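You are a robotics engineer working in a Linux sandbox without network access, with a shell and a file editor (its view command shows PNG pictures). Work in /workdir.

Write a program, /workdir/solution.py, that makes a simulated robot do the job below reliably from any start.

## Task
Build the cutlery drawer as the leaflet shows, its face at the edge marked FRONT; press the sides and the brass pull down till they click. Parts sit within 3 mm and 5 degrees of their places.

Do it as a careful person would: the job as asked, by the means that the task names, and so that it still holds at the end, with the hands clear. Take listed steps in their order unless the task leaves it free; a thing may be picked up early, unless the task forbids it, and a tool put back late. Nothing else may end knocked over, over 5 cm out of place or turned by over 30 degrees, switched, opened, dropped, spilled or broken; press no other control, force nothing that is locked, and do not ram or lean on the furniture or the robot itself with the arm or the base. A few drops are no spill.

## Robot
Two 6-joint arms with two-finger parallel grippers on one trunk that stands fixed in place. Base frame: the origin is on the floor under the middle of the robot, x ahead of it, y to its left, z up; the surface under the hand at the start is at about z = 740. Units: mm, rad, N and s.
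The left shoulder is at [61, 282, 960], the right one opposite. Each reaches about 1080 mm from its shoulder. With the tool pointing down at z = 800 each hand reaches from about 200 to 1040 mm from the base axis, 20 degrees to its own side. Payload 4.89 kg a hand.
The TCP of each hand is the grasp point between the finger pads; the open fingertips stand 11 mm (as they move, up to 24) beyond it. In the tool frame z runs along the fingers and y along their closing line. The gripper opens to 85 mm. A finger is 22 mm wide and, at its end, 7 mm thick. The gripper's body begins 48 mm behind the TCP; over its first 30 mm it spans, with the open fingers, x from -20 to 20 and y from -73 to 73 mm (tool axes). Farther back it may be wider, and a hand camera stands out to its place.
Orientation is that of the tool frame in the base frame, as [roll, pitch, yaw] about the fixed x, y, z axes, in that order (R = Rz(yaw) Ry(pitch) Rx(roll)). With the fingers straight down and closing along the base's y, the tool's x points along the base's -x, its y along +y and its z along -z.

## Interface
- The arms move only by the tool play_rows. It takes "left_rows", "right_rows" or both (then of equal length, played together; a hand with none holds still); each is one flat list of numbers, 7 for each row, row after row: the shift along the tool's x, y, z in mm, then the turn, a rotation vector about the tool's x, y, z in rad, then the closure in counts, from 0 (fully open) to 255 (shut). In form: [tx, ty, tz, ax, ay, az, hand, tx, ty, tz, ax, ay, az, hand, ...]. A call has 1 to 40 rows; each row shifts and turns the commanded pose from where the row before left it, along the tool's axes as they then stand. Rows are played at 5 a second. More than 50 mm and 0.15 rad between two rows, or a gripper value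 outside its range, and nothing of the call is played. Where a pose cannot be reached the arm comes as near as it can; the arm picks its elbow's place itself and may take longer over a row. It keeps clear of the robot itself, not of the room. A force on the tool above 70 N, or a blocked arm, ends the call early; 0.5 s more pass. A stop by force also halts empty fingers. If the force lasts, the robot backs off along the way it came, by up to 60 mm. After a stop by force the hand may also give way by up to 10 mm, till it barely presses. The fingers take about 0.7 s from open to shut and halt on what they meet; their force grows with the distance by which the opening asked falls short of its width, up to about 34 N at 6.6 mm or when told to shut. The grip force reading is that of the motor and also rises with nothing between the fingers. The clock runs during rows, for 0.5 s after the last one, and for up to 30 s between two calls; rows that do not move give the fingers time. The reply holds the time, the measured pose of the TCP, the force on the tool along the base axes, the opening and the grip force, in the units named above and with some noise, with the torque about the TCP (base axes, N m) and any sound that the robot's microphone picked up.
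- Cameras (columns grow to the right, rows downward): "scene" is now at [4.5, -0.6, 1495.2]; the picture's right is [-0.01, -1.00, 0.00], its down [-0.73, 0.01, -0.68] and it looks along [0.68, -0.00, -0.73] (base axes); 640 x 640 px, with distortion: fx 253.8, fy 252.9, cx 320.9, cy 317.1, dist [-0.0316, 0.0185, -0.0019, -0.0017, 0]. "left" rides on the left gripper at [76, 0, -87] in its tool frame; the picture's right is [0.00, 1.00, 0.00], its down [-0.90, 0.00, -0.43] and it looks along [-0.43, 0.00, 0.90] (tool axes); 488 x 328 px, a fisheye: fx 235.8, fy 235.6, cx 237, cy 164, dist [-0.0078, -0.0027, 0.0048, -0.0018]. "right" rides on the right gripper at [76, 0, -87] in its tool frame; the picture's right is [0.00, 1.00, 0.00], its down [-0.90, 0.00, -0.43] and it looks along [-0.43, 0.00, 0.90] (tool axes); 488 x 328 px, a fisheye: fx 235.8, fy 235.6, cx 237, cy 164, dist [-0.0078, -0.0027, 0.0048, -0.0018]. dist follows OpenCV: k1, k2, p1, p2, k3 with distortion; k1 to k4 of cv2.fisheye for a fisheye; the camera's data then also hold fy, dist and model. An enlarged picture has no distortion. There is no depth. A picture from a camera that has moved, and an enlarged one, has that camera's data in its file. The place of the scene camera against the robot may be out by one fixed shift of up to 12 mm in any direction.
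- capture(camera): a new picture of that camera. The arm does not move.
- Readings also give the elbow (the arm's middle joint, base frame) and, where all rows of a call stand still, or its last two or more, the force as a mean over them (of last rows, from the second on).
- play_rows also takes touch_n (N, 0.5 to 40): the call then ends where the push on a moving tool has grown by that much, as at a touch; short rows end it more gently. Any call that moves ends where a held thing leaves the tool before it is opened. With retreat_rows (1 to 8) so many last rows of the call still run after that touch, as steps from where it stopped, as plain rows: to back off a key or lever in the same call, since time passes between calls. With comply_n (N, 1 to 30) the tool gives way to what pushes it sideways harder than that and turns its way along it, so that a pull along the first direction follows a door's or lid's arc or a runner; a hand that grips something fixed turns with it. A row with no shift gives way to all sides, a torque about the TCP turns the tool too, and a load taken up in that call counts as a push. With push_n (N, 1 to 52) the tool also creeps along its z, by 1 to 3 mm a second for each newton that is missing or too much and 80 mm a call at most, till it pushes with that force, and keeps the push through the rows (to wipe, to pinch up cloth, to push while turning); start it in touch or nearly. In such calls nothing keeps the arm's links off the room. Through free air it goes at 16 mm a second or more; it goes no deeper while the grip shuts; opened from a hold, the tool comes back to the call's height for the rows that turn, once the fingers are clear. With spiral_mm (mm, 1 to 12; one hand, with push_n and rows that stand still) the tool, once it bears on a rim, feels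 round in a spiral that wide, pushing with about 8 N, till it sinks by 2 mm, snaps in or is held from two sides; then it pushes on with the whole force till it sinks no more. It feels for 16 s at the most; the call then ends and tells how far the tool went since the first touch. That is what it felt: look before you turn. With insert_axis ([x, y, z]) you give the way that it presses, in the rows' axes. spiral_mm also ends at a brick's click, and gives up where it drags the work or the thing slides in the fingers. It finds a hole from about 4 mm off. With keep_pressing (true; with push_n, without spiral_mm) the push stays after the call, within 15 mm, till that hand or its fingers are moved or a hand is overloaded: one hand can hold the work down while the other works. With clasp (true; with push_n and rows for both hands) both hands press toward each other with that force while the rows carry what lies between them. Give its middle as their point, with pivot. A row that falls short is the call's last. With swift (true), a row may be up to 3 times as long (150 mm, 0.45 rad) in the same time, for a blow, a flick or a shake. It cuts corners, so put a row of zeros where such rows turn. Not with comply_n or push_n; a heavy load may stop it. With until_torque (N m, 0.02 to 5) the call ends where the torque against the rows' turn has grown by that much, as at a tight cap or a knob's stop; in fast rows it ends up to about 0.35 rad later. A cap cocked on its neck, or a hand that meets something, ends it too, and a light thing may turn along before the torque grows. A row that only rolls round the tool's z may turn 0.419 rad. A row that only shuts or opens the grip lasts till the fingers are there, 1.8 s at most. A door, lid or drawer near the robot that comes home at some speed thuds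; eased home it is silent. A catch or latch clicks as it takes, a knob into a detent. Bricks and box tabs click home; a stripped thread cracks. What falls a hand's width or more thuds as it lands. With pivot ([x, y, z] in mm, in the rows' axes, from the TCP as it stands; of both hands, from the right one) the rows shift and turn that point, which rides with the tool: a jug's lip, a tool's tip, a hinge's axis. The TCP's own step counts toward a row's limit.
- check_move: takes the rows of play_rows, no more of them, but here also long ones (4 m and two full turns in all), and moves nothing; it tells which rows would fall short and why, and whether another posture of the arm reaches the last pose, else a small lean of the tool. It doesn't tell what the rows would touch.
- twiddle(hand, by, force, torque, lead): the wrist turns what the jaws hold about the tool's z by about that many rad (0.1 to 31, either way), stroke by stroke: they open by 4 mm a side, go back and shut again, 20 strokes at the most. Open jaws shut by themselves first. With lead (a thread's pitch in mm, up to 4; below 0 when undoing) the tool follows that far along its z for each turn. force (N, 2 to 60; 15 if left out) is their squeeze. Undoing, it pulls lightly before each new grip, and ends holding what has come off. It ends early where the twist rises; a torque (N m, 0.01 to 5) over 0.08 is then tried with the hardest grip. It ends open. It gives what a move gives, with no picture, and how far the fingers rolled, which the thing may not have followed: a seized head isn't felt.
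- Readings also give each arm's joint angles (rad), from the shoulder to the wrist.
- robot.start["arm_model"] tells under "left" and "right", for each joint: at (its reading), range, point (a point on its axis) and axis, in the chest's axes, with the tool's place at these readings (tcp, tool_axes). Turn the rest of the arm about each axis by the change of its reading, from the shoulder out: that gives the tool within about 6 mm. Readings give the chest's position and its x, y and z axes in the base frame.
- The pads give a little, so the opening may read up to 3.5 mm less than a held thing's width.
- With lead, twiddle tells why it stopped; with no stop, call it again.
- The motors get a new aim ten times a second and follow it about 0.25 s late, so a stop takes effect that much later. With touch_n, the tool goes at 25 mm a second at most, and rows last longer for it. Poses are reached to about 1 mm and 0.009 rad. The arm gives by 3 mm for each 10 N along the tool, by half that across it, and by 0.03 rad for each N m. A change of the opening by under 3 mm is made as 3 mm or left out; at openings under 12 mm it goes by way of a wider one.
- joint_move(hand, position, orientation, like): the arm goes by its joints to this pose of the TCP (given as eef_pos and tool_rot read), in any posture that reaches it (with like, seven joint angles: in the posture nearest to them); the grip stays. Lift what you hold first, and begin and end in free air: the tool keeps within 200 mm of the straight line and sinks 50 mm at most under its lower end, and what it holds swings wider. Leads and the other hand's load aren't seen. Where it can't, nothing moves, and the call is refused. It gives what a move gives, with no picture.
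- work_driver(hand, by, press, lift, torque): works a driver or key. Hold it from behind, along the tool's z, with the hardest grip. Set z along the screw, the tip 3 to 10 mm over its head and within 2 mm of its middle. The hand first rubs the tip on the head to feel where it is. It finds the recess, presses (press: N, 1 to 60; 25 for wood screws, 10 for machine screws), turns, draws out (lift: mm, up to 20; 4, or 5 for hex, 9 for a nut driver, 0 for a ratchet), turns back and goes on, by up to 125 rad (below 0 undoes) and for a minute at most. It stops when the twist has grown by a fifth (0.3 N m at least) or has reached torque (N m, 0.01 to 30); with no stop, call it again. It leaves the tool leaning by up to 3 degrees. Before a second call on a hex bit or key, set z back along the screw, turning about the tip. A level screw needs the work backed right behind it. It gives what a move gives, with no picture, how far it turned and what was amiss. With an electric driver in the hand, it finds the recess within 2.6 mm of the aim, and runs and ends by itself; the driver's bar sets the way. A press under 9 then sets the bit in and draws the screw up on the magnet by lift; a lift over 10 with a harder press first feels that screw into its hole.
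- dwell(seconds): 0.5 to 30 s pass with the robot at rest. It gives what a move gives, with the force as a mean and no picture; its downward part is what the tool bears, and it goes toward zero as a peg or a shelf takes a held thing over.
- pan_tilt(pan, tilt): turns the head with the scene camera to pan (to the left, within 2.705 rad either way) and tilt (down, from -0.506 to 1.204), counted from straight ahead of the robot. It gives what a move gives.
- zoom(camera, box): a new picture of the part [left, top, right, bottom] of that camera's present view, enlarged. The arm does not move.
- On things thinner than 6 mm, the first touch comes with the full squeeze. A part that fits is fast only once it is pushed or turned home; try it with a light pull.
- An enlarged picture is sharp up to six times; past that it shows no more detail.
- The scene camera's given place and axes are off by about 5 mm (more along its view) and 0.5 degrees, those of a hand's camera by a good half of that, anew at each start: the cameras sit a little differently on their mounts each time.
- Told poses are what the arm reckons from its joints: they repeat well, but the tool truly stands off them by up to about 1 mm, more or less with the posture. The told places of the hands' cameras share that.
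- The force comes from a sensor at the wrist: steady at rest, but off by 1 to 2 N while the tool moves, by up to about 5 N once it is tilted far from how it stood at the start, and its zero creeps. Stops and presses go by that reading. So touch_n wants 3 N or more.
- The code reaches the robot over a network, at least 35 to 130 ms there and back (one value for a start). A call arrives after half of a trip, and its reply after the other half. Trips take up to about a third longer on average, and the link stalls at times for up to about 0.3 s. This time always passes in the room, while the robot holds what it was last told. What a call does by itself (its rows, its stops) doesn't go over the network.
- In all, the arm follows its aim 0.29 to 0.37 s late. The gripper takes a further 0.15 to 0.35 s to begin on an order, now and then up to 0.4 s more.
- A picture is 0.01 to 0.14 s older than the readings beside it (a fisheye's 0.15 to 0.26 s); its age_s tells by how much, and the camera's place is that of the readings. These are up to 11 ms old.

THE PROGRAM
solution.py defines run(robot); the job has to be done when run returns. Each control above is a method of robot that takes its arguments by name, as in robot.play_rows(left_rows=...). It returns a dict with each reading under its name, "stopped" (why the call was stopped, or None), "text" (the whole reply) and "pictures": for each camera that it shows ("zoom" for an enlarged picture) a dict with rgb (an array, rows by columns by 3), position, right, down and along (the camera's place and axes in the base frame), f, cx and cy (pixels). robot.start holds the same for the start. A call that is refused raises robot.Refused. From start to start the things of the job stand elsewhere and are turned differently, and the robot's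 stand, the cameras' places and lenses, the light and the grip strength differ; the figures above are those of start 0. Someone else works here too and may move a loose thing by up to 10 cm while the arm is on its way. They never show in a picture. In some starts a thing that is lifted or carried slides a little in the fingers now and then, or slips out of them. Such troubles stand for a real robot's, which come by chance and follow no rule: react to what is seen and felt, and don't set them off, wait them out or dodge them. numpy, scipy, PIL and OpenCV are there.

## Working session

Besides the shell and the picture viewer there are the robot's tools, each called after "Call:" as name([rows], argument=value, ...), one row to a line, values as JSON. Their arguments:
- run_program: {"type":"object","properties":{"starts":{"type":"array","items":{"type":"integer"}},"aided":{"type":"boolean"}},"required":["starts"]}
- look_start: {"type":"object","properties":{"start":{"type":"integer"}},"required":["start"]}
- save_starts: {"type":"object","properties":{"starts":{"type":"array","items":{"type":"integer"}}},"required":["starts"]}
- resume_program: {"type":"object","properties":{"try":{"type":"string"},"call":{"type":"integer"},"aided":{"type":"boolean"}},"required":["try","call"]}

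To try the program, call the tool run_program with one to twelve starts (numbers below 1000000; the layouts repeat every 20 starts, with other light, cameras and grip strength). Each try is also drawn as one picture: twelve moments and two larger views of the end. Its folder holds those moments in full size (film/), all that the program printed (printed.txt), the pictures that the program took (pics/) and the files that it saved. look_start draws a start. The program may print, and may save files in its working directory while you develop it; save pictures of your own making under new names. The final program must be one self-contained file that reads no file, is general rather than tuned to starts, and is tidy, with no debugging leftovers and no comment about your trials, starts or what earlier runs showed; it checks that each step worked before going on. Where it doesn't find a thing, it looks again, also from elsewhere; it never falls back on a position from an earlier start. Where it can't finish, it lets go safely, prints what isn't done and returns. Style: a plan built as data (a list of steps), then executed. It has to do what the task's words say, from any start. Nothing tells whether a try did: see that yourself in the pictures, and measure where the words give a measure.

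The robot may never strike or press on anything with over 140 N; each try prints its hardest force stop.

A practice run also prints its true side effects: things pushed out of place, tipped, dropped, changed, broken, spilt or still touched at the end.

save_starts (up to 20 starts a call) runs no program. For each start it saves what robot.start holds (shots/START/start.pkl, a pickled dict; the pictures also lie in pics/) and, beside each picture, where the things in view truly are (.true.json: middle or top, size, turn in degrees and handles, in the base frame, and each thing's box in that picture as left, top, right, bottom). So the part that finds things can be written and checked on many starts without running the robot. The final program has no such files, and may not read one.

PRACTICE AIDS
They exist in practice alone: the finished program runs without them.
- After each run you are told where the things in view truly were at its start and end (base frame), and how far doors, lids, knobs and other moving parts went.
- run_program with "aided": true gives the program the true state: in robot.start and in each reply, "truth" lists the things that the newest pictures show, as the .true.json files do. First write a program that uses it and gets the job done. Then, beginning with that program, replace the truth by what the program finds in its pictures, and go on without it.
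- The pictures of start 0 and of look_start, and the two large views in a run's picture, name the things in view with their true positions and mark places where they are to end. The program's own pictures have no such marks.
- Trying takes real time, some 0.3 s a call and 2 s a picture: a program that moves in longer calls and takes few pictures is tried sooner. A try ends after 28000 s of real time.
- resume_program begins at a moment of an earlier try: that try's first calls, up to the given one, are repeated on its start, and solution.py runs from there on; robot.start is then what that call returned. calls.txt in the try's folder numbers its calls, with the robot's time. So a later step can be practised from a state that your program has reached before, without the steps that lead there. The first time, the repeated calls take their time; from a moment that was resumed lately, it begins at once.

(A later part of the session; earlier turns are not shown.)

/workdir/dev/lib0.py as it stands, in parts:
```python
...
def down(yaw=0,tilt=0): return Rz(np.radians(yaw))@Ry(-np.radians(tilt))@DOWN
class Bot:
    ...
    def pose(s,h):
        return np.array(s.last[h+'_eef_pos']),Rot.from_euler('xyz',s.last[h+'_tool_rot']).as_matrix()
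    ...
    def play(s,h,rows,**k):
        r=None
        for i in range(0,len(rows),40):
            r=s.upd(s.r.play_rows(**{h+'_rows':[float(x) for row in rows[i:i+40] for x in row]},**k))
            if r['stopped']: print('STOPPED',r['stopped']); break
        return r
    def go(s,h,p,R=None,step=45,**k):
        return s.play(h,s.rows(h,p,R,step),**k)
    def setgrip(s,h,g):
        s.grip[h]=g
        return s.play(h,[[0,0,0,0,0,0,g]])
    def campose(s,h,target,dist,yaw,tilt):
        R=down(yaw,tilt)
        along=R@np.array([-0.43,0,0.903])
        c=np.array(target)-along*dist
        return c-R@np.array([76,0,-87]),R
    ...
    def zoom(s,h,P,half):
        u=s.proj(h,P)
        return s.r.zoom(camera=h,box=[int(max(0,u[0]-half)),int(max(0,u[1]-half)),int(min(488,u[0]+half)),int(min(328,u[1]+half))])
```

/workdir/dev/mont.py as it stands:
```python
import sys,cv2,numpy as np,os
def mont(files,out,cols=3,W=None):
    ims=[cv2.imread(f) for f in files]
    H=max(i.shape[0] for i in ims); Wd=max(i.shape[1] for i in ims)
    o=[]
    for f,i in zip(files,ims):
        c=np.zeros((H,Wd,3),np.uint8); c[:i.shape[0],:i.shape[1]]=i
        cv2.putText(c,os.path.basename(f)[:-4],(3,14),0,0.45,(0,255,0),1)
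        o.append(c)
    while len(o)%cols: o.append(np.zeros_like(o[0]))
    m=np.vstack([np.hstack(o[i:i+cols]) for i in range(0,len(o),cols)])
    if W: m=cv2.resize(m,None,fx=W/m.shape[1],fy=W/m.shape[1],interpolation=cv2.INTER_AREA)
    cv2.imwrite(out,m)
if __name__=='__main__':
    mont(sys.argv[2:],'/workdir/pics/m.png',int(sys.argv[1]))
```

```bash
cd /workdir; ls runs/003_start0/pics/; cat runs/003_start0/calls.txt; python3 dev/mont.py 3 $(ls runs/003_start0/pics/*.png | grep -v /000_)
```

```text
000_left.json
000_left.png
000_right.json
000_right.png
000_scene.json
000_scene.png
003_left.json
003_left.png
004_zoom.json
004_zoom.png
005_zoom.json
005_zoom.png
006_zoom.json
006_zoom.png
008_zoom.json
008_zoom.png
009_zoom.json
009_zoom.png
010_zoom.json
010_zoom.png
011_zoom.json
011_zoom.png
1 1.9 s play_rows
2 4.5 s play_rows
3 4.6 s capture
4 4.7 s zoom
5 4.9 s zoom
6 5.0 s zoom
7 5.2 s zoom
8 5.3 s zoom
9 5.4 s zoom
10 5.6 s zoom
```

View /workdir/pics/m.png

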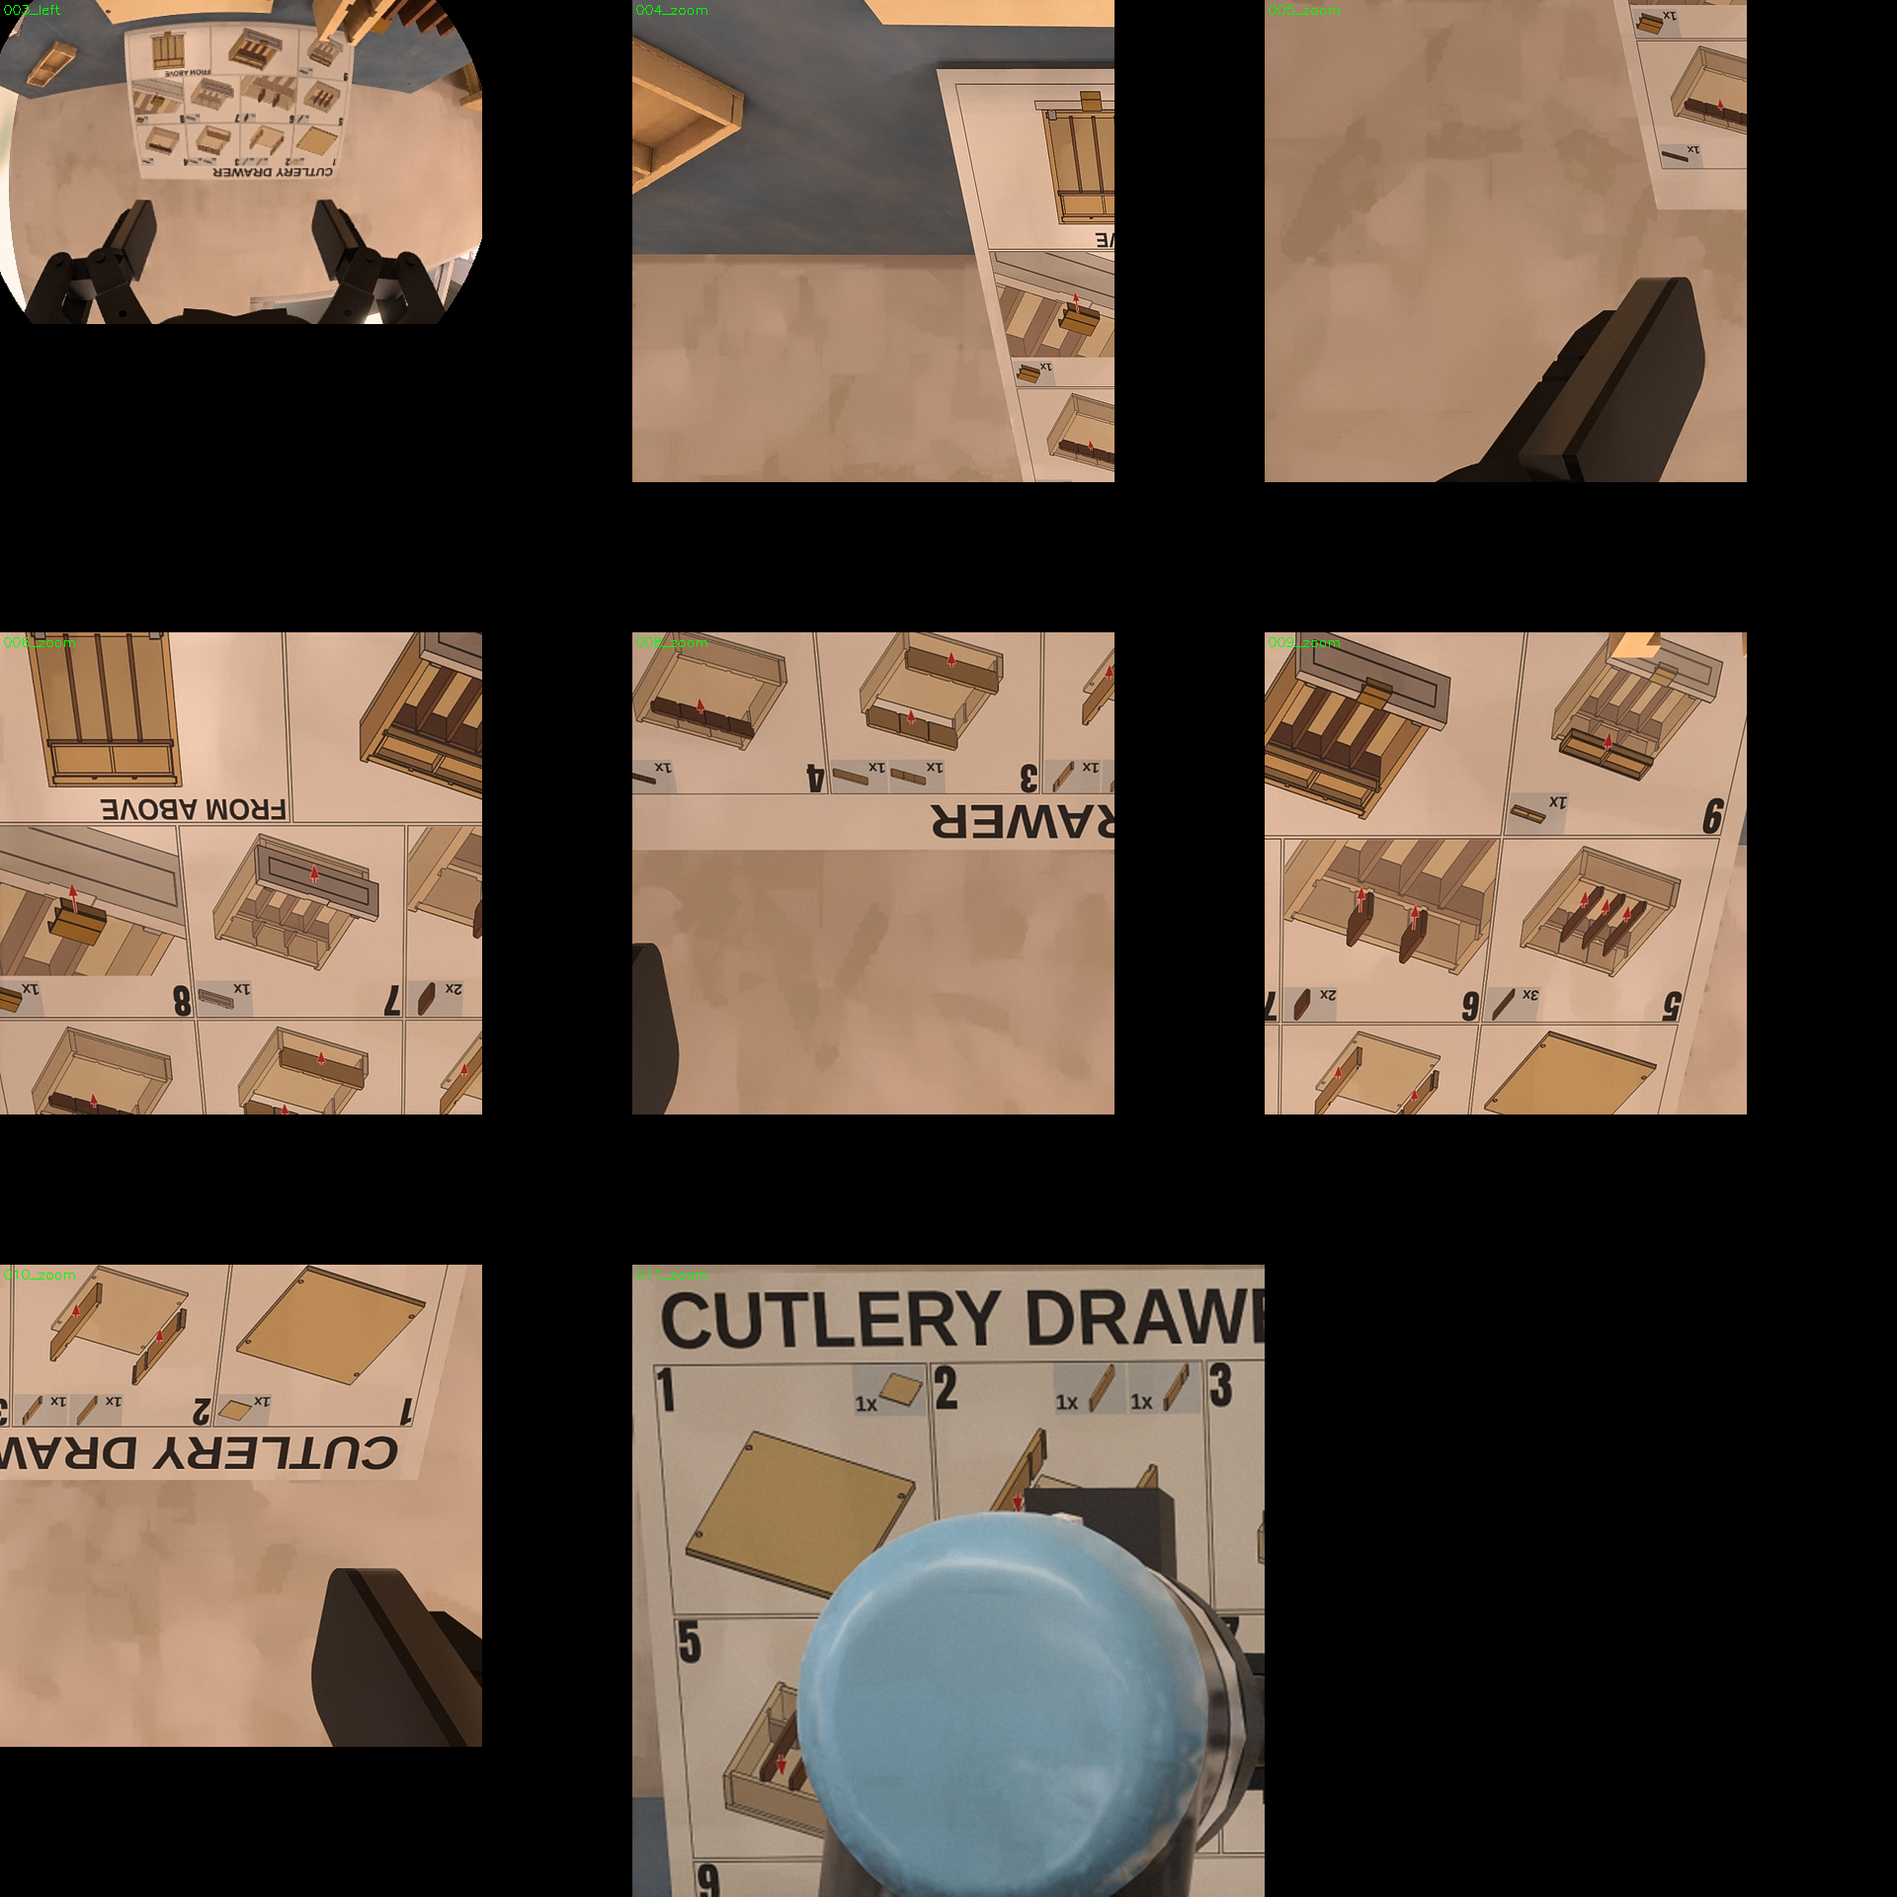

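```bash
cd /workdir; cat dev/lib0.py > solution.py; cat >> solution.py <<'EOF'
def run(robot):
    b=Bot(robot)
    n=[0]
    def snap(h,P,half,name):
        r=b.zoom(h,P,half)
        pic=r['pictures']['zoom']
        cv2.imwrite(name+'.png',pic['rgb'][::-1,::-1,::-1])
    def view(h,P,dist,yaw,tilt,half,name):
        p,R=b.campose(h,P,dist,yaw,tilt)
        b.go(h,p,R); b.play(h,[[0,0,0,0,0,0,0]]*2)
        print(name,p.round(),b.pose(h)[0])
        snap(h,P,half,name)
    b.go('right',[500,-450,1050],down(0))
    b.go('left',[800,100,1030],down(0,30))
    view('left',[1090,0,850],230,0,30,50,'l1')
    snap('left',[1075,-10,790],50,'l2')
    snap('left',[1105,-35,860],45,'l3')
    snap('left',[1105,65,860],45,'l4')
    snap('left',[1075,130,790],45,'l5')
    snap('left',[1105,150,860],45,'l6')
    b.go('left',[700,200,1030],down(0))
    view('left',[960,338,748],200,0,10,41,'p1')
    view('left',[960,338,748],200,70,10,41,'p2')
    b.go('left',[800,250,1000],down(0))
    view('left',[815,247,818],250,0,-25,140,'s1')
    snap('left',[700,247,818],41,'s2')
    snap('left',[880,247,818],41,'s3')
    snap('left',[935,247,818],41,'s4')
    view('left',[815,370,790],250,0,-25,110,'d1')
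    b.go('left',[700,400,1050],down(0))
    b.go('right',[700,-300,1050],down(0))
    view('right',[770,-295,820],300,0,-25,140,'f1')
    snap('right',[830,-295,845],41,'f2')
    snap('right',[830,-190,820],41,'f3')
    snap('right',[740,-190,820],41,'f4')
    view('right',[850,-295,810],300,0,-60,140,'f5')
    snap('right',[850,-190,810],41,'f6')
    b.go('right',[800,-300,1050],down(0))
    view('right',[1065,-342,750],300,0,0,110,'t1')
    b.go('right',[700,-100,1050],down(0))
    view('right',[620,-49,780],250,0,-25,130,'c1')
    view('right',[842,29,750],350,0,-15,140,'b1')
EOF
```

```text
(no output)
```

Call:
run_program(starts=[0])

```text
start 0: the program ran to its end; ended at 52 s after 50 calls; force stops 0; side effects: none; picture: runs/004_start0/film.png
truly, at the start (base frame, mm): drawer bottom middle [842.0, 29.0, 746.0], turned -90.0 degrees; inner front middle [725.0, -295.0, 784.0], turned -90.0 degrees; drawer back middle [770.0, -295.0, 784.0], turned -90.0 degrees; cross divider middle [620.0, -49.0, 762.0], turned 67.0 degrees; long divider middle [815.0, 310.0, 772.0], turned 0.0 degrees; long divider middle [815.0, 348.0, 772.0], turned 0.0 degrees; long divider middle [815.0, 386.0, 772.0], turned 0.0 degrees; short divider middle [769.0, 424.0, 772.0], turned 0.0 degrees; short divider middle [861.0, 424.0, 772.0], turned 0.0 degrees; drawer face middle [832.0, -295.0, 797.0], turned -90.0 degrees; top till middle [1065.0, -342.0, 751.0], turned -63.0 degrees; left drawer side middle [815.0, 269.0, 779.0], turned -90.0 degrees; right drawer side middle [815.0, 225.0, 779.0], turned -90.0 degrees; edge pull middle [960.0, 338.0, 748.0], turned 96.0 degrees
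truly, at the end (base frame, mm): drawer bottom middle [842.0, 29.0, 746.0], turned -90.0 degrees; inner front middle [725.0, -295.0, 784.0], turned -90.0 degrees; drawer back middle [770.0, -295.0, 784.0], turned -90.0 degrees; cross divider middle [620.0, -49.0, 762.0], turned 67.0 degrees; long divider middle [815.0, 310.0, 772.0], turned 0.0 degrees; long divider middle [815.0, 348.0, 772.0], turned 0.0 degrees; long divider middle [815.0, 386.0, 772.0], turned 0.0 degrees; short divider middle [769.0, 424.0, 772.0], turned 0.0 degrees; short divider middle [861.0, 424.0, 772.0], turned 0.0 degrees; drawer face middle [832.0, -295.0, 797.0], turned -90.0 degrees; top till middle [1065.0, -342.0, 751.0], turned -63.0 degrees; left drawer side middle [815.0, 269.0, 779.0], turned -90.0 degrees; right drawer side middle [815.0, 225.0, 779.0], turned -90.0 degrees; edge pull middle [960.0, 338.0, 748.0], turned 96.0 degrees; leaflet middle [1107.0, 113.0, 873.0], turned -90.0 degrees
l1 [1010.    0.  943.] [983.6  11.9 954.7]
p1 [934. 338. 838.] [934.  338.9 839.1]
p2 [951. 313. 838.] [950.2 312.9 838.4]
s1 [845. 247. 957.] [835.4 247.8 964.6]
d1 [845. 370. 929.] [842.6 369.8 928. ]
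f1 [ 800. -295. 1009.] [ 798.9 -295.  1009.4]
f5 [ 983. -295.  948.] [ 802.1 -294.7 1008. ]
t1 [1012. -342.  934.] [ 943.2 -328.9  970.9]
c1 [650. -49. 919.] [650.  -49.2 919.2]
b1 [829.  29. 991.] [756.7  -2.5 961.8]
```

```bash
cd /workdir; ls runs/004_start0; R=runs/004_start0; python3 dev/mont.py 3 $R/l[1-6].png; cp pics/m.png pics/m1.png;  python3 dev/mont.py 3 $R/p[12].png $R/s[1-4].png; cp pics/m.png pics/m2.png; python3 dev/mont.py 3 $R/d1.png $R/f[1-6].png $R/t1.png $R/c1.png; cp pics/m.png pics/m3.png
```

```text
b1.png
c1.png
calls.txt
d1.png
f1.png
f2.png
f3.png
f4.png
f5.png
f6.png
film
film.png
l1.png
l2.png
l3.png
l4.png
l5.png
l6.png
p1.png
p2.png
pics
printed.txt
s1.png
s2.png
s3.png
s4.png
solution.py
t1.png
```

View /workdir/pics/m1.png

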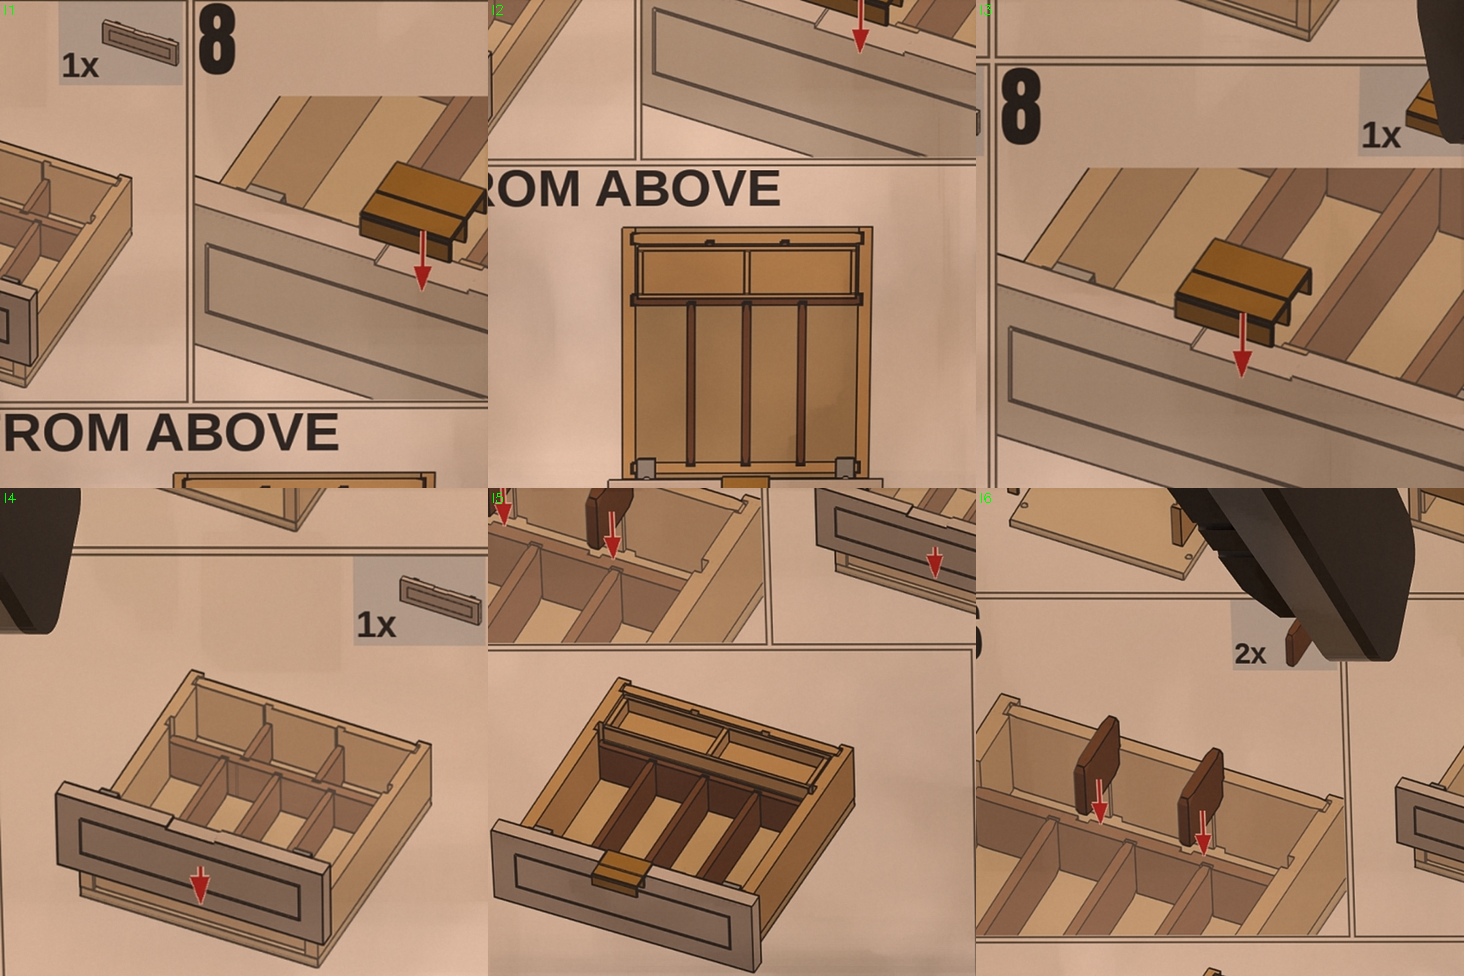

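View /workdir/pics/m2.png

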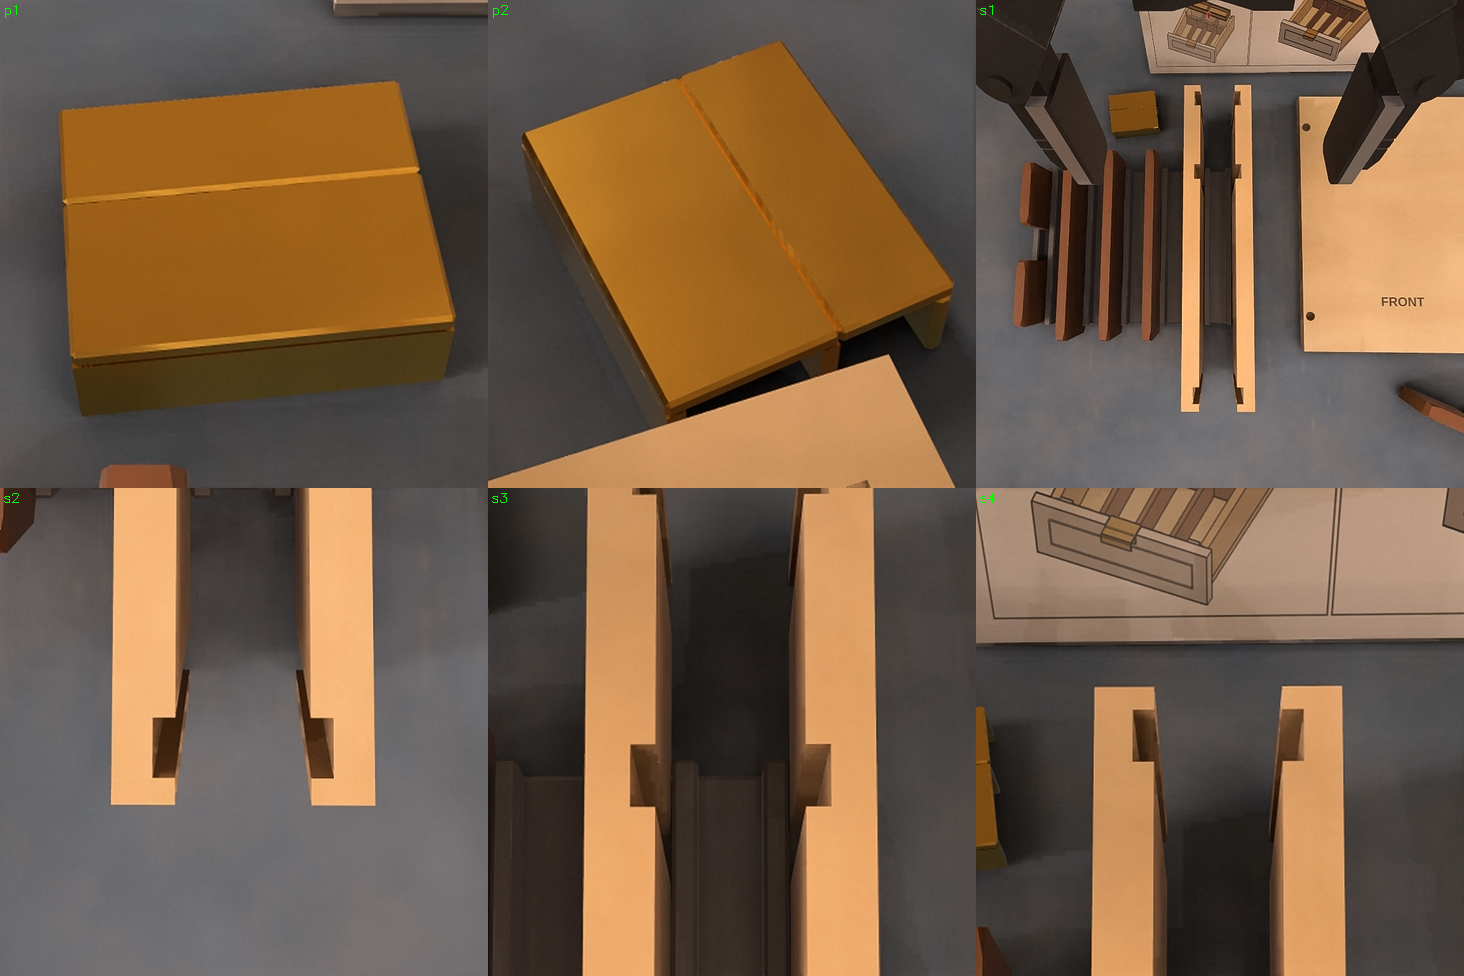

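View /workdir/pics/m3.png

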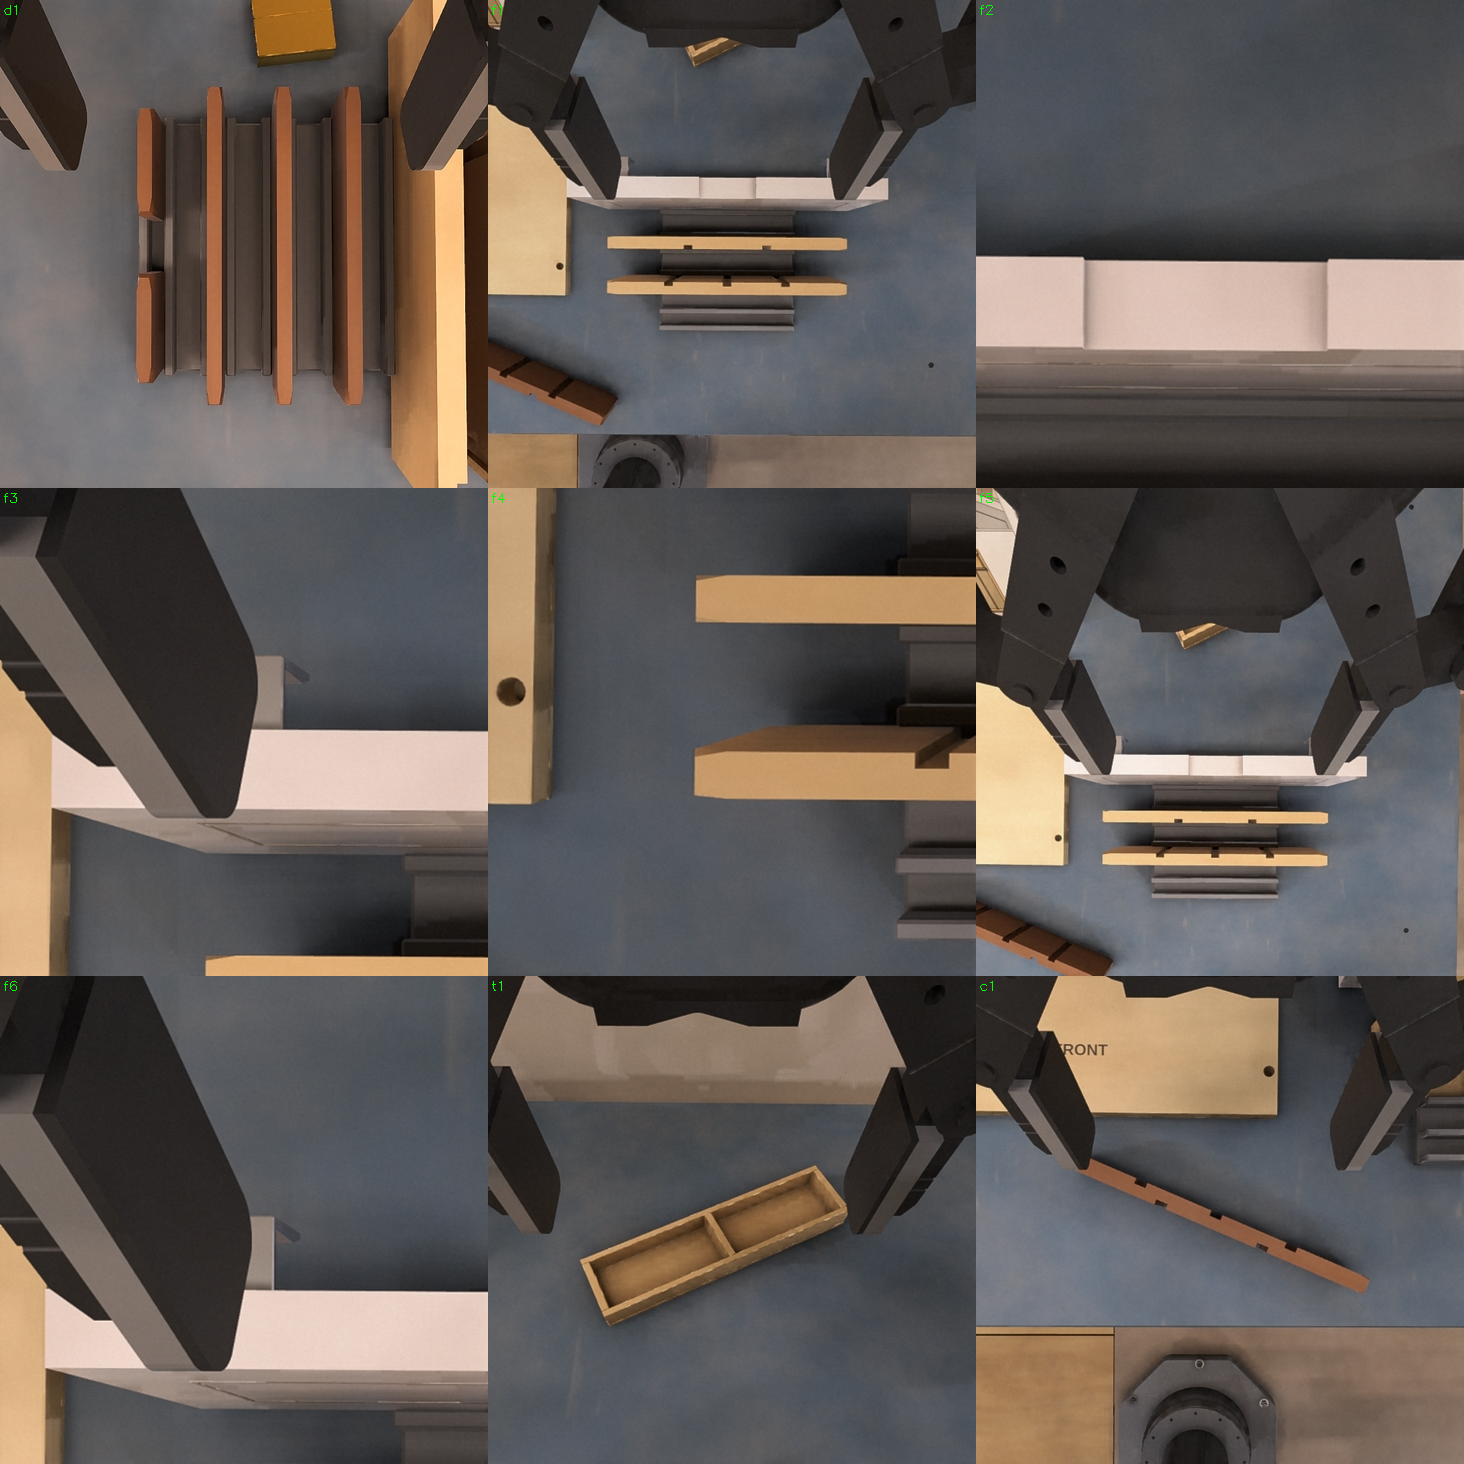

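```bash
cd /workdir; python3 -c "
import json
for s in range(20):
    d=json.load(open(f'shots/{s}/pics/000_scene.true.json'))
    print(s,[(t['name'],t['tilt'],t['size']) for t in d['things'] if t['tilt']], [k for t in d['things'] for k in t if k not in ('name','centre','size','yaw','tilt','foot_top_z','box')])
import pickle
for s in range(20):
    st=pickle.load(open(f'shots/{s}/start.pkl','rb'))
    p=st['pictures']
    print(s,[(round(p[c]['f']),round(p[c]['cx']),round(p[c]['cy']),p[c]['rgb'].shape[:2]) for c in p], p['left']['dist'], st['arm_model']['left']['point'][0])
"
cat > dev/rect.py <<'EOF'
import json,cv2,numpy as np
def load(fn):
    d=json.load(open(fn[:-4]+'.json')); d['rgb']=cv2.imread(fn)[:,:,::-1]; return d
def proj(d,P):
    q=np.asarray(P,float)-np.array(d['position'])
    x,y,z=q@np.array(d['right']),q@np.array(d['down']),q@np.array(d['along'])
    return np.stack([d['cx']+d['f']*x/z,d['cy']+d.get('fy',d['f'])*y/z],-1)
def rect(d,o,u,v,ur,vr,s=6,grid=10):
    U,V=np.meshgrid(np.arange(ur[0],ur[1],1/s),np.arange(vr[1],vr[0],-1/s))
    P=np.array(o)+U[...,None]*np.array(u)+V[...,None]*np.array(v)
    m=proj(d,P).astype(np.float32)
    im=cv2.remap(np.ascontiguousarray(d['rgb'][:,:,::-1]),m[...,0],m[...,1],cv2.INTER_CUBIC)
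    if grid:
        ov=im.copy()
        for a in np.arange(np.ceil(ur[0]/grid)*grid,ur[1],grid):
            x=int(round((a-ur[0])*s)); cv2.line(ov,(x,0),(x,im.shape[0]),(0,255,0),1); cv2.putText(im,'%d'%a,(x+1,10),0,0.33,(0,255,255),1)
        for a in np.arange(np.ceil(vr[0]/grid)*grid,vr[1],grid):
            y=int(round((vr[1]-a)*s)); cv2.line(ov,(0,y),(im.shape[1],y),(0,255,0),1); cv2.putText(im,'%d'%a,(0,y-1),0,0.33,(0,255,255),1)
        im=cv2.addWeighted(im,0.75,ov,0.25,0)
    return im
EOF
cat dev/lib0.py > solution.py; cat >> solution.py <<'EOF'
import pickle
def run(robot):
    b=Bot(robot)
    S={}
    def snap(h,P,half,name):
        r=b.zoom(h,P,half)
        pic=r['pictures']['zoom']; S[name]=pic
        cv2.imwrite(name+'.png',pic['rgb'][::-1,::-1,::-1])
    def view(h,P,dist,yaw,tilt,half,name):
        p,R=b.campose(h,P,dist,yaw,tilt)
        b.go(h,p,R); b.play(h,[[0,0,0,0,0,0,b.grip[h]]]*2)
        print(name,p.round(),b.pose(h)[0])
        snap(h,P,half,name)
    G=lambda w:int(round(255*(1-w/85)))
    b.go('right',[500,-450,1050],down(0))
    # side
    b.setgrip('left',G(30))
    b.go('left',[815,225,900],down(0))
    r=b.go('left',[815,225,810],down(0),touch_n=5); print(r['text'])
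    r=b.setgrip('left',255); print(r['text'])
    r=b.go('left',[815,225,930],down(0)); print(r['text'])
    S['hold']=robot.capture(camera='left')['pictures']['left']
    r=b.go('left',[700,150,1000],down(0))
    view('right',[700,150,965],330,90,60,130,'a1')
    snap('right',[600,150,945],41,'a2')
    snap('right',[800,150,945],41,'a3')
    snap('right',[700,150,1010],50,'a4')
    b.setgrip('left',255)
    b.go('left',[700,150,1000],down(90))
    snap('right',[700,150,1010],60,'a5')
    b.go('left',[815,225,930],down(0))
    b.go('right',[600,-300,1050],down(0))
    r=b.go('left',[815,225,810],down(0),touch_n=5); print(r['text'])
    b.setgrip('left',G(30))
    b.go('left',[815,225,950],down(0))
    b.go('left',[600,450,1050],down(0))
    # face
    b.setgrip('right',G(40))
    b.go('right',[820,-295-50,930],down(90))
    r=b.go('right',[820,-295-50,838],down(90),touch_n=5); print(r['text'])
    b.go('right',[820,-295-50,900],down(90))
    b.go('right',[820,-295,900],down(90))
    r=b.go('right',[820,-295,838],down(90),touch_n=5); print(r['text'])
    r=b.setgrip('right',255); print(r['text'])
    r=b.go('right',[820,-295,950],down(90)); print(r['text'])
    S['hold2']=robot.capture(camera='right')['pictures']['right']
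    r=b.go('right',[700,-150,1000],down(170))
    b.setgrip('left',0)
    view('left',[700,-150,965],350,-90,50,130,'b1')
    view('left',[700,-150,965],300,-90,50,130,'b1b')
    r=b.go('right',[700,-150,1000],down(170))
    snap('left',[600,-130,965],45,'b2')
    r=b.go('right',[700,-150,1000],down(90))
    view('left',[720,-50,965],250,-90,55,60,'b3')
    pickle.dump(S,open('S.pkl','wb'))
EOF
```

```text
0 [] []
1 [] []
2 [] []
3 [] []
4 [] []
5 [] []
6 [('cross divider', 5, [241.0, 12.0, 45.0])] []
7 [] []
8 [] []
9 [] []
10 [] []
11 [] []
12 [] []
13 [] []
14 [('cross divider', 90, [241.0, 12.0, 45.0])] []
15 [] []
16 [] []
17 [] []
18 [] []
19 [] []
0 [(254, 321, 317, (640, 640)), (236, 237, 164, (328, 488)), (236, 237, 164, (328, 488))] [-0.0078 -0.0027  0.0048 -0.0018] [60.0, 420.0, 0.0]
1 [(300, 321, 317, (640, 640)), (236, 237, 164, (328, 488)), (236, 237, 164, (328, 488))] [-0.0078 -0.0027  0.0048 -0.0018] [60.0, 420.0, 0.0]
2 [(300, 321, 317, (640, 640)), (236, 237, 164, (328, 488)), (236, 237, 164, (328, 488))] [-0.0078 -0.0027  0.0048 -0.0018] [60.0, 420.0, 0.0]
3 [(277, 321, 317, (640, 640)), (236, 237, 164, (328, 488)), (236, 237, 164, (328, 488))] [-0.0078 -0.0027  0.0048 -0.0018] [60.0, 420.0, 0.0]
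4 [(249, 321, 317, (640, 640)), (236, 237, 164, (328, 488)), (236, 237, 164, (328, 488))] [-0.0078 -0.0027  0.0048 -0.0018] [60.0, 420.0, 0.0]
5 [(255, 321, 317, (640, 640)), (236, 237, 164, (328, 488)), (236, 237, 164, (328, 488))] [-0.0078 -0.0027  0.0048 -0.0018] [60.0, 420.0, 0.0]
6 [(247, 321, 317, (640, 640)), (236, 237, 164, (328, 488)), (236, 237, 164, (328, 488))] [-0.0078 -0.0027  0.0048 -0.0018] [60.0, 420.0, 0.0]
7 [(308, 321, 317, (640, 640)), (236, 237, 164, (328, 488)), (236, 237, 164, (328, 488))] [-0.0078 -0.0027  0.0048 -0.0018] [60.0, 420.0, 0.0]
8 [(329, 321, 317, (640, 640)), (236, 237, 164, (328, 488)), (236, 237, 164, (328, 488))] [-0.0078 -0.0027  0.0048 -0.0018] [60.0, 420.0, 0.0]
9 [(306, 321, 317, (640, 640)), (236, 237, 164, (328, 488)), (236, 237, 164, (328, 488))] [-0.0078 -0.0027  0.0048 -0.0018] [60.0, 420.0, 0.0]
10 [(247, 321, 317, (640, 640)), (236, 237, 164, (328, 488)), (236, 237, 164, (328, 488))] [-0.0078 -0.0027  0.0048 -0.0018] [60.0, 420.0, 0.0]
11 [(300, 321, 317, (640, 640)), (236, 237, 164, (328, 488)), (236, 237, 164, (328, 488))] [-0.0078 -0.0027  0.0048 -0.0018] [60.0, 420.0, 0.0]
12 [(319, 321, 317, (640, 640)), (236, 237, 164, (328, 488)), (236, 237, 164, (328, 488))] [-0.0078 -0.0027  0.0048 -0.0018] [60.0, 420.0, 0.0]
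13 [(287, 321, 317, (640, 640)), (236, 237, 164, (328, 488)), (236, 237, 164, (328, 488))] [-0.0078 -0.0027  0.0048 -0.0018] [60.0, 420.0, 0.0]
14 [(307, 321, 317, (640, 640)), (236, 237, 164, (328, 488)), (236, 237, 164, (328, 488))] [-0.0078 -0.0027  0.0048 -0.0018] [60.0, 420.0, 0.0]
15 [(255, 321, 317, (640, 640)), (236, 237, 164, (328, 488)), (236, 237, 164, (328, 488))] [-0.0078 -0.0027  0.0048 -0.0018] [60.0, 420.0, 0.0]
16 [(249, 321, 317, (640, 640)), (236, 237, 164, (328, 488)), (236, 237, 164, (328, 488))] [-0.0078 -0.0027  0.0048 -0.0018] [60.0, 420.0, 0.0]
17 [(245, 321, 317, (640, 640)), (236, 237, 164, (328, 488)), (236, 237, 164, (328, 488))] [-0.0078 -0.0027  0.0048 -0.0018] [60.0, 420.0, 0.0]
18 [(331, 321, 317, (640, 640)), (236, 237, 164, (328, 488)), (236, 237, 164, (328, 488))] [-0.0078 -0.0027  0.0048 -0.0018] [60.0, 420.0, 0.0]
19 [(272, 321, 317, (640, 640)), (236, 237, 164, (328, 488)), (236, 237, 164, (328, 488))] [-0.0078 -0.0027  0.0048 -0.0018] [60.0, 420.0, 0.0]
```

Call:
run_program(starts=[0])

```text
start 0: the program ran to its end; ended at 79 s after 46 calls; force stops 0; side effects: dr face is still touched; picture: runs/005_start0/film.png
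truly, at the start (base frame, mm): drawer bottom middle [842.0, 29.0, 746.0], turned -90.0 degrees; inner front middle [725.0, -295.0, 784.0], turned -90.0 degrees; drawer back middle [770.0, -295.0, 784.0], turned -90.0 degrees; cross divider middle [620.0, -49.0, 762.0], turned 67.0 degrees; long divider middle [815.0, 310.0, 772.0], turned 0.0 degrees; long divider middle [815.0, 348.0, 772.0], turned 0.0 degrees; long divider middle [815.0, 386.0, 772.0], turned 0.0 degrees; short divider middle [769.0, 424.0, 772.0], turned 0.0 degrees; short divider middle [861.0, 424.0, 772.0], turned 0.0 degrees; drawer face middle [832.0, -295.0, 797.0], turned -90.0 degrees; top till middle [1065.0, -342.0, 751.0], turned -63.0 degrees; left drawer side middle [815.0, 269.0, 779.0], turned -90.0 degrees; right drawer side middle [815.0, 225.0, 779.0], turned -90.0 degrees; edge pull middle [960.0, 338.0, 748.0], turned 96.0 degrees
truly, at the end (base frame, mm): drawer bottom middle [842.0, 29.0, 746.0], turned -90.0 degrees; inner front middle [725.0, -295.0, 784.0], turned -90.0 degrees; drawer back middle [770.0, -295.0, 784.0], turned -90.0 degrees; cross divider middle [620.0, -49.0, 762.0], turned 67.0 degrees; long divider middle [815.0, 310.0, 772.0], turned 0.0 degrees; long divider middle [815.0, 348.0, 772.0], turned 0.0 degrees; long divider middle [815.0, 386.0, 772.0], turned 0.0 degrees; short divider middle [769.0, 424.0, 772.0], turned 0.0 degrees; short divider middle [861.0, 424.0, 772.0], turned 0.0 degrees; drawer face middle [712.0, -152.0, 959.0], turned -90.0 degrees; top till middle [1065.0, -342.0, 751.0], turned -63.0 degrees; left drawer side middle [815.0, 269.0, 779.0], turned -90.0 degrees; right drawer side middle [813.0, 225.0, 779.0], turned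 -90.0 degrees; edge pull middle [960.0, 338.0, 748.0], turned 96.0 degrees; leaflet middle [1107.0, 113.0, 873.0], turned -90.0 degrees
 -0.4]
left_moment: [0.06, 0.07, 0.01]
left_gripper_width: 30.4
left_grasp_force: 0.0
left_joint angles: [-0.309, 0.103, 0.0, 1.702, 1.806, 1.567, -0.316]
left_elbow: [103.9, 426.9, 1383.1]
right_eef_pos: [820.2, -295.2, 838.4]
right_tool_rot: [-3.14, -0.002, -1.567]
right_force: [0.5, 0.3, 1.0]
right_moment: [-0.07, 0.04, 0.0]
right_gripper_width: 40.0
right_grasp_force: 0.1
right_joint angles: [-0.012, 0.806, 0.0, 1.223, 2.032, 1.573, -1.585]
right_elbow: [366.8, -417.0, 1254.1]
right joints allow a turn about the tool's z of: [4.538, -1.396]
chest position: [0.0, -0.1, 960.0]
chest axes: [[1.0, 0.0, 0.0], [0.0, 1.0, 0.0], [0.0, 0.0, 1.0]]
head pan, tilt: [-0.007, 0.817]
time_s: 58.6
left_eef_pos: [600.9, 450.8, 1049.7]
left_tool_rot: [-3.138, 0.002, 3.135]
left_force: [0.3, -0.2, -0.9]
left_mean force: [0.0, -0.09, -0.51]
left_moment: [0.03, 0.08, 0.0]
left_gripper_width: 30.4
left_grasp_force: 0.0
left_joint angles: [-0.309, 0.103, 0.0, 1.702, 1.806, 1.567, -0.316]
left_elbow: [103.9, 426.9, 1383.1]
right_eef_pos: [820.1, -294.3, 838.6]
right_tool_rot: [-3.14, -0.002, -1.567]
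right_force: [-0.6, 0.1, 0.8]
right_mean force: [-0.36, 0.02, 0.61]
right_moment: [0.03, -0.05, 0.0]
right_gripper_width: 19.2
right_grasp_force: 33.8
right_joint angles: [-0.01, 0.806, 0.0, 1.222, 2.032, 1.573, -1.585]
right_elbow: [367.0, -416.0, 1253.9]
right joints allow a turn about the tool's z of: [4.538, -1.396]
chest position: [0.0, -0.1, 960.0]
chest axes: [[1.0, 0.0, 0.0], [0.0, 1.0, 0.0], [0.0, 0.0, 1.0]]
head pan, tilt: [-0.007, 0.817]
time_s: 60.1
left_eef_pos: [601.0, 450.7, 1049.7]
left_tool_rot: [-3.138, 0.002, 3.135]
left_force: [0.2, -0.2, -0.8]
left_moment: [0.03, 0.07, 0.01]
left_gripper_width: 30.4
left_grasp_force: 0.1
left_joint angles: [-0.309, 0.103, 0.0, 1.703, 1.806, 1.567, -0.316]
left_elbow: [103.9, 426.9, 1383.1]
right_eef_pos: [819.8, -295.5, 949.9]
right_tool_rot: [-3.14, 0.006, -1.574]
right_force: [0.0, 0.5, -3.1]
right_moment: [-0.07, -0.01, -0.02]
right_gripper_width: 19.2
right_grasp_force: 34.3
right_joint angles: [-0.014, 0.707, 0.0, 1.098, 1.808, 1.566, -1.581]
right_elbow: [336.0, -417.0, 1283.1]
right joints allow a turn about the tool's z of: [4.538, -1.396]
chest position: [0.1, -0.2, 960.0]
chest axes: [[1.0, 0.0, -0.0001], [0.0, 1.0, 0.0001], [0.0001, -0.0001, 1.0]]
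head pan, tilt: [-0.007, 0.817]
b1 [ 700.   73. 1055.] [ 701.4   74.1 1053.8]
b1b [ 700.   25. 1043.] [ 700.    24.7 1043.2]
b3 [ 720.   82. 1019.] [ 720.3   81.3 1018.8]
```

```bash
cd /workdir; R=runs/005_start0; grep -v "chest\|head\|elbow\|joint" $R/printed.txt | head -60 | grep -v "^right"; python3 - <<'EOF'
import pickle,cv2
S=pickle.load(open('/workdir/runs/005_start0/S.pkl','rb'))
for k in('hold','hold2'): cv2.imwrite(f'/workdir/runs/005_start0/{k}.png',S[k]['rgb'][::-1,::-1,::-1])
EOF
python3 dev/mont.py 4 $R/a[1-5].png $R/b1.png $R/b1b.png $R/b2.png $R/b3.png $R/hold*.png
```

```text
time_s: 9.9
left_eef_pos: [816.5, 225.0, 809.7]
left_tool_rot: [-3.141, 0.0, 3.14]
left_force: [0.2, 0.2, -0.4]
left_moment: [-0.02, 0.05, 0.01]
left_gripper_width: 30.4
left_grasp_force: 0.1
time_s: 11.3
left_eef_pos: [816.5, 225.0, 809.7]
left_tool_rot: [-3.141, 0.0, 3.14]
left_force: [-0.3, 0.2, -0.4]
left_mean force: [0.0, 0.3, -0.23]
left_moment: [-0.01, -0.05, 0.0]
left_gripper_width: 14.0
left_grasp_force: 34.2
time_s: 12.7
left_eef_pos: [813.9, 225.1, 929.7]
left_tool_rot: [-3.141, 0.004, -3.135]
left_force: [-0.2, -0.4, -2.4]
left_moment: [0.05, -0.03, -0.01]
left_gripper_width: 14.0
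left_grasp_force: 34.1
a1 [ 700.  -66. 1013.] [ 699.2  -64.8 1013.1]
time_s: 36.7
left_eef_pos: [814.7, 225.0, 810.1]
left_tool_rot: [3.142, -0.003, -3.14]
left_force: [-0.3, 0.4, -1.1]
left_moment: [-0.06, -0.06, 0.02]
left_gripper_width: 14.0
left_grasp_force: 33.7
time_s: 51.4
left_eef_pos: [600.9, 450.6, 1049.7]
left_tool_rot: [-3.138, 0.002, 3.135]
left_force: [-0.2, 0.0, -0.5]
left_moment: [0.01, -0.02, 0.0]
```

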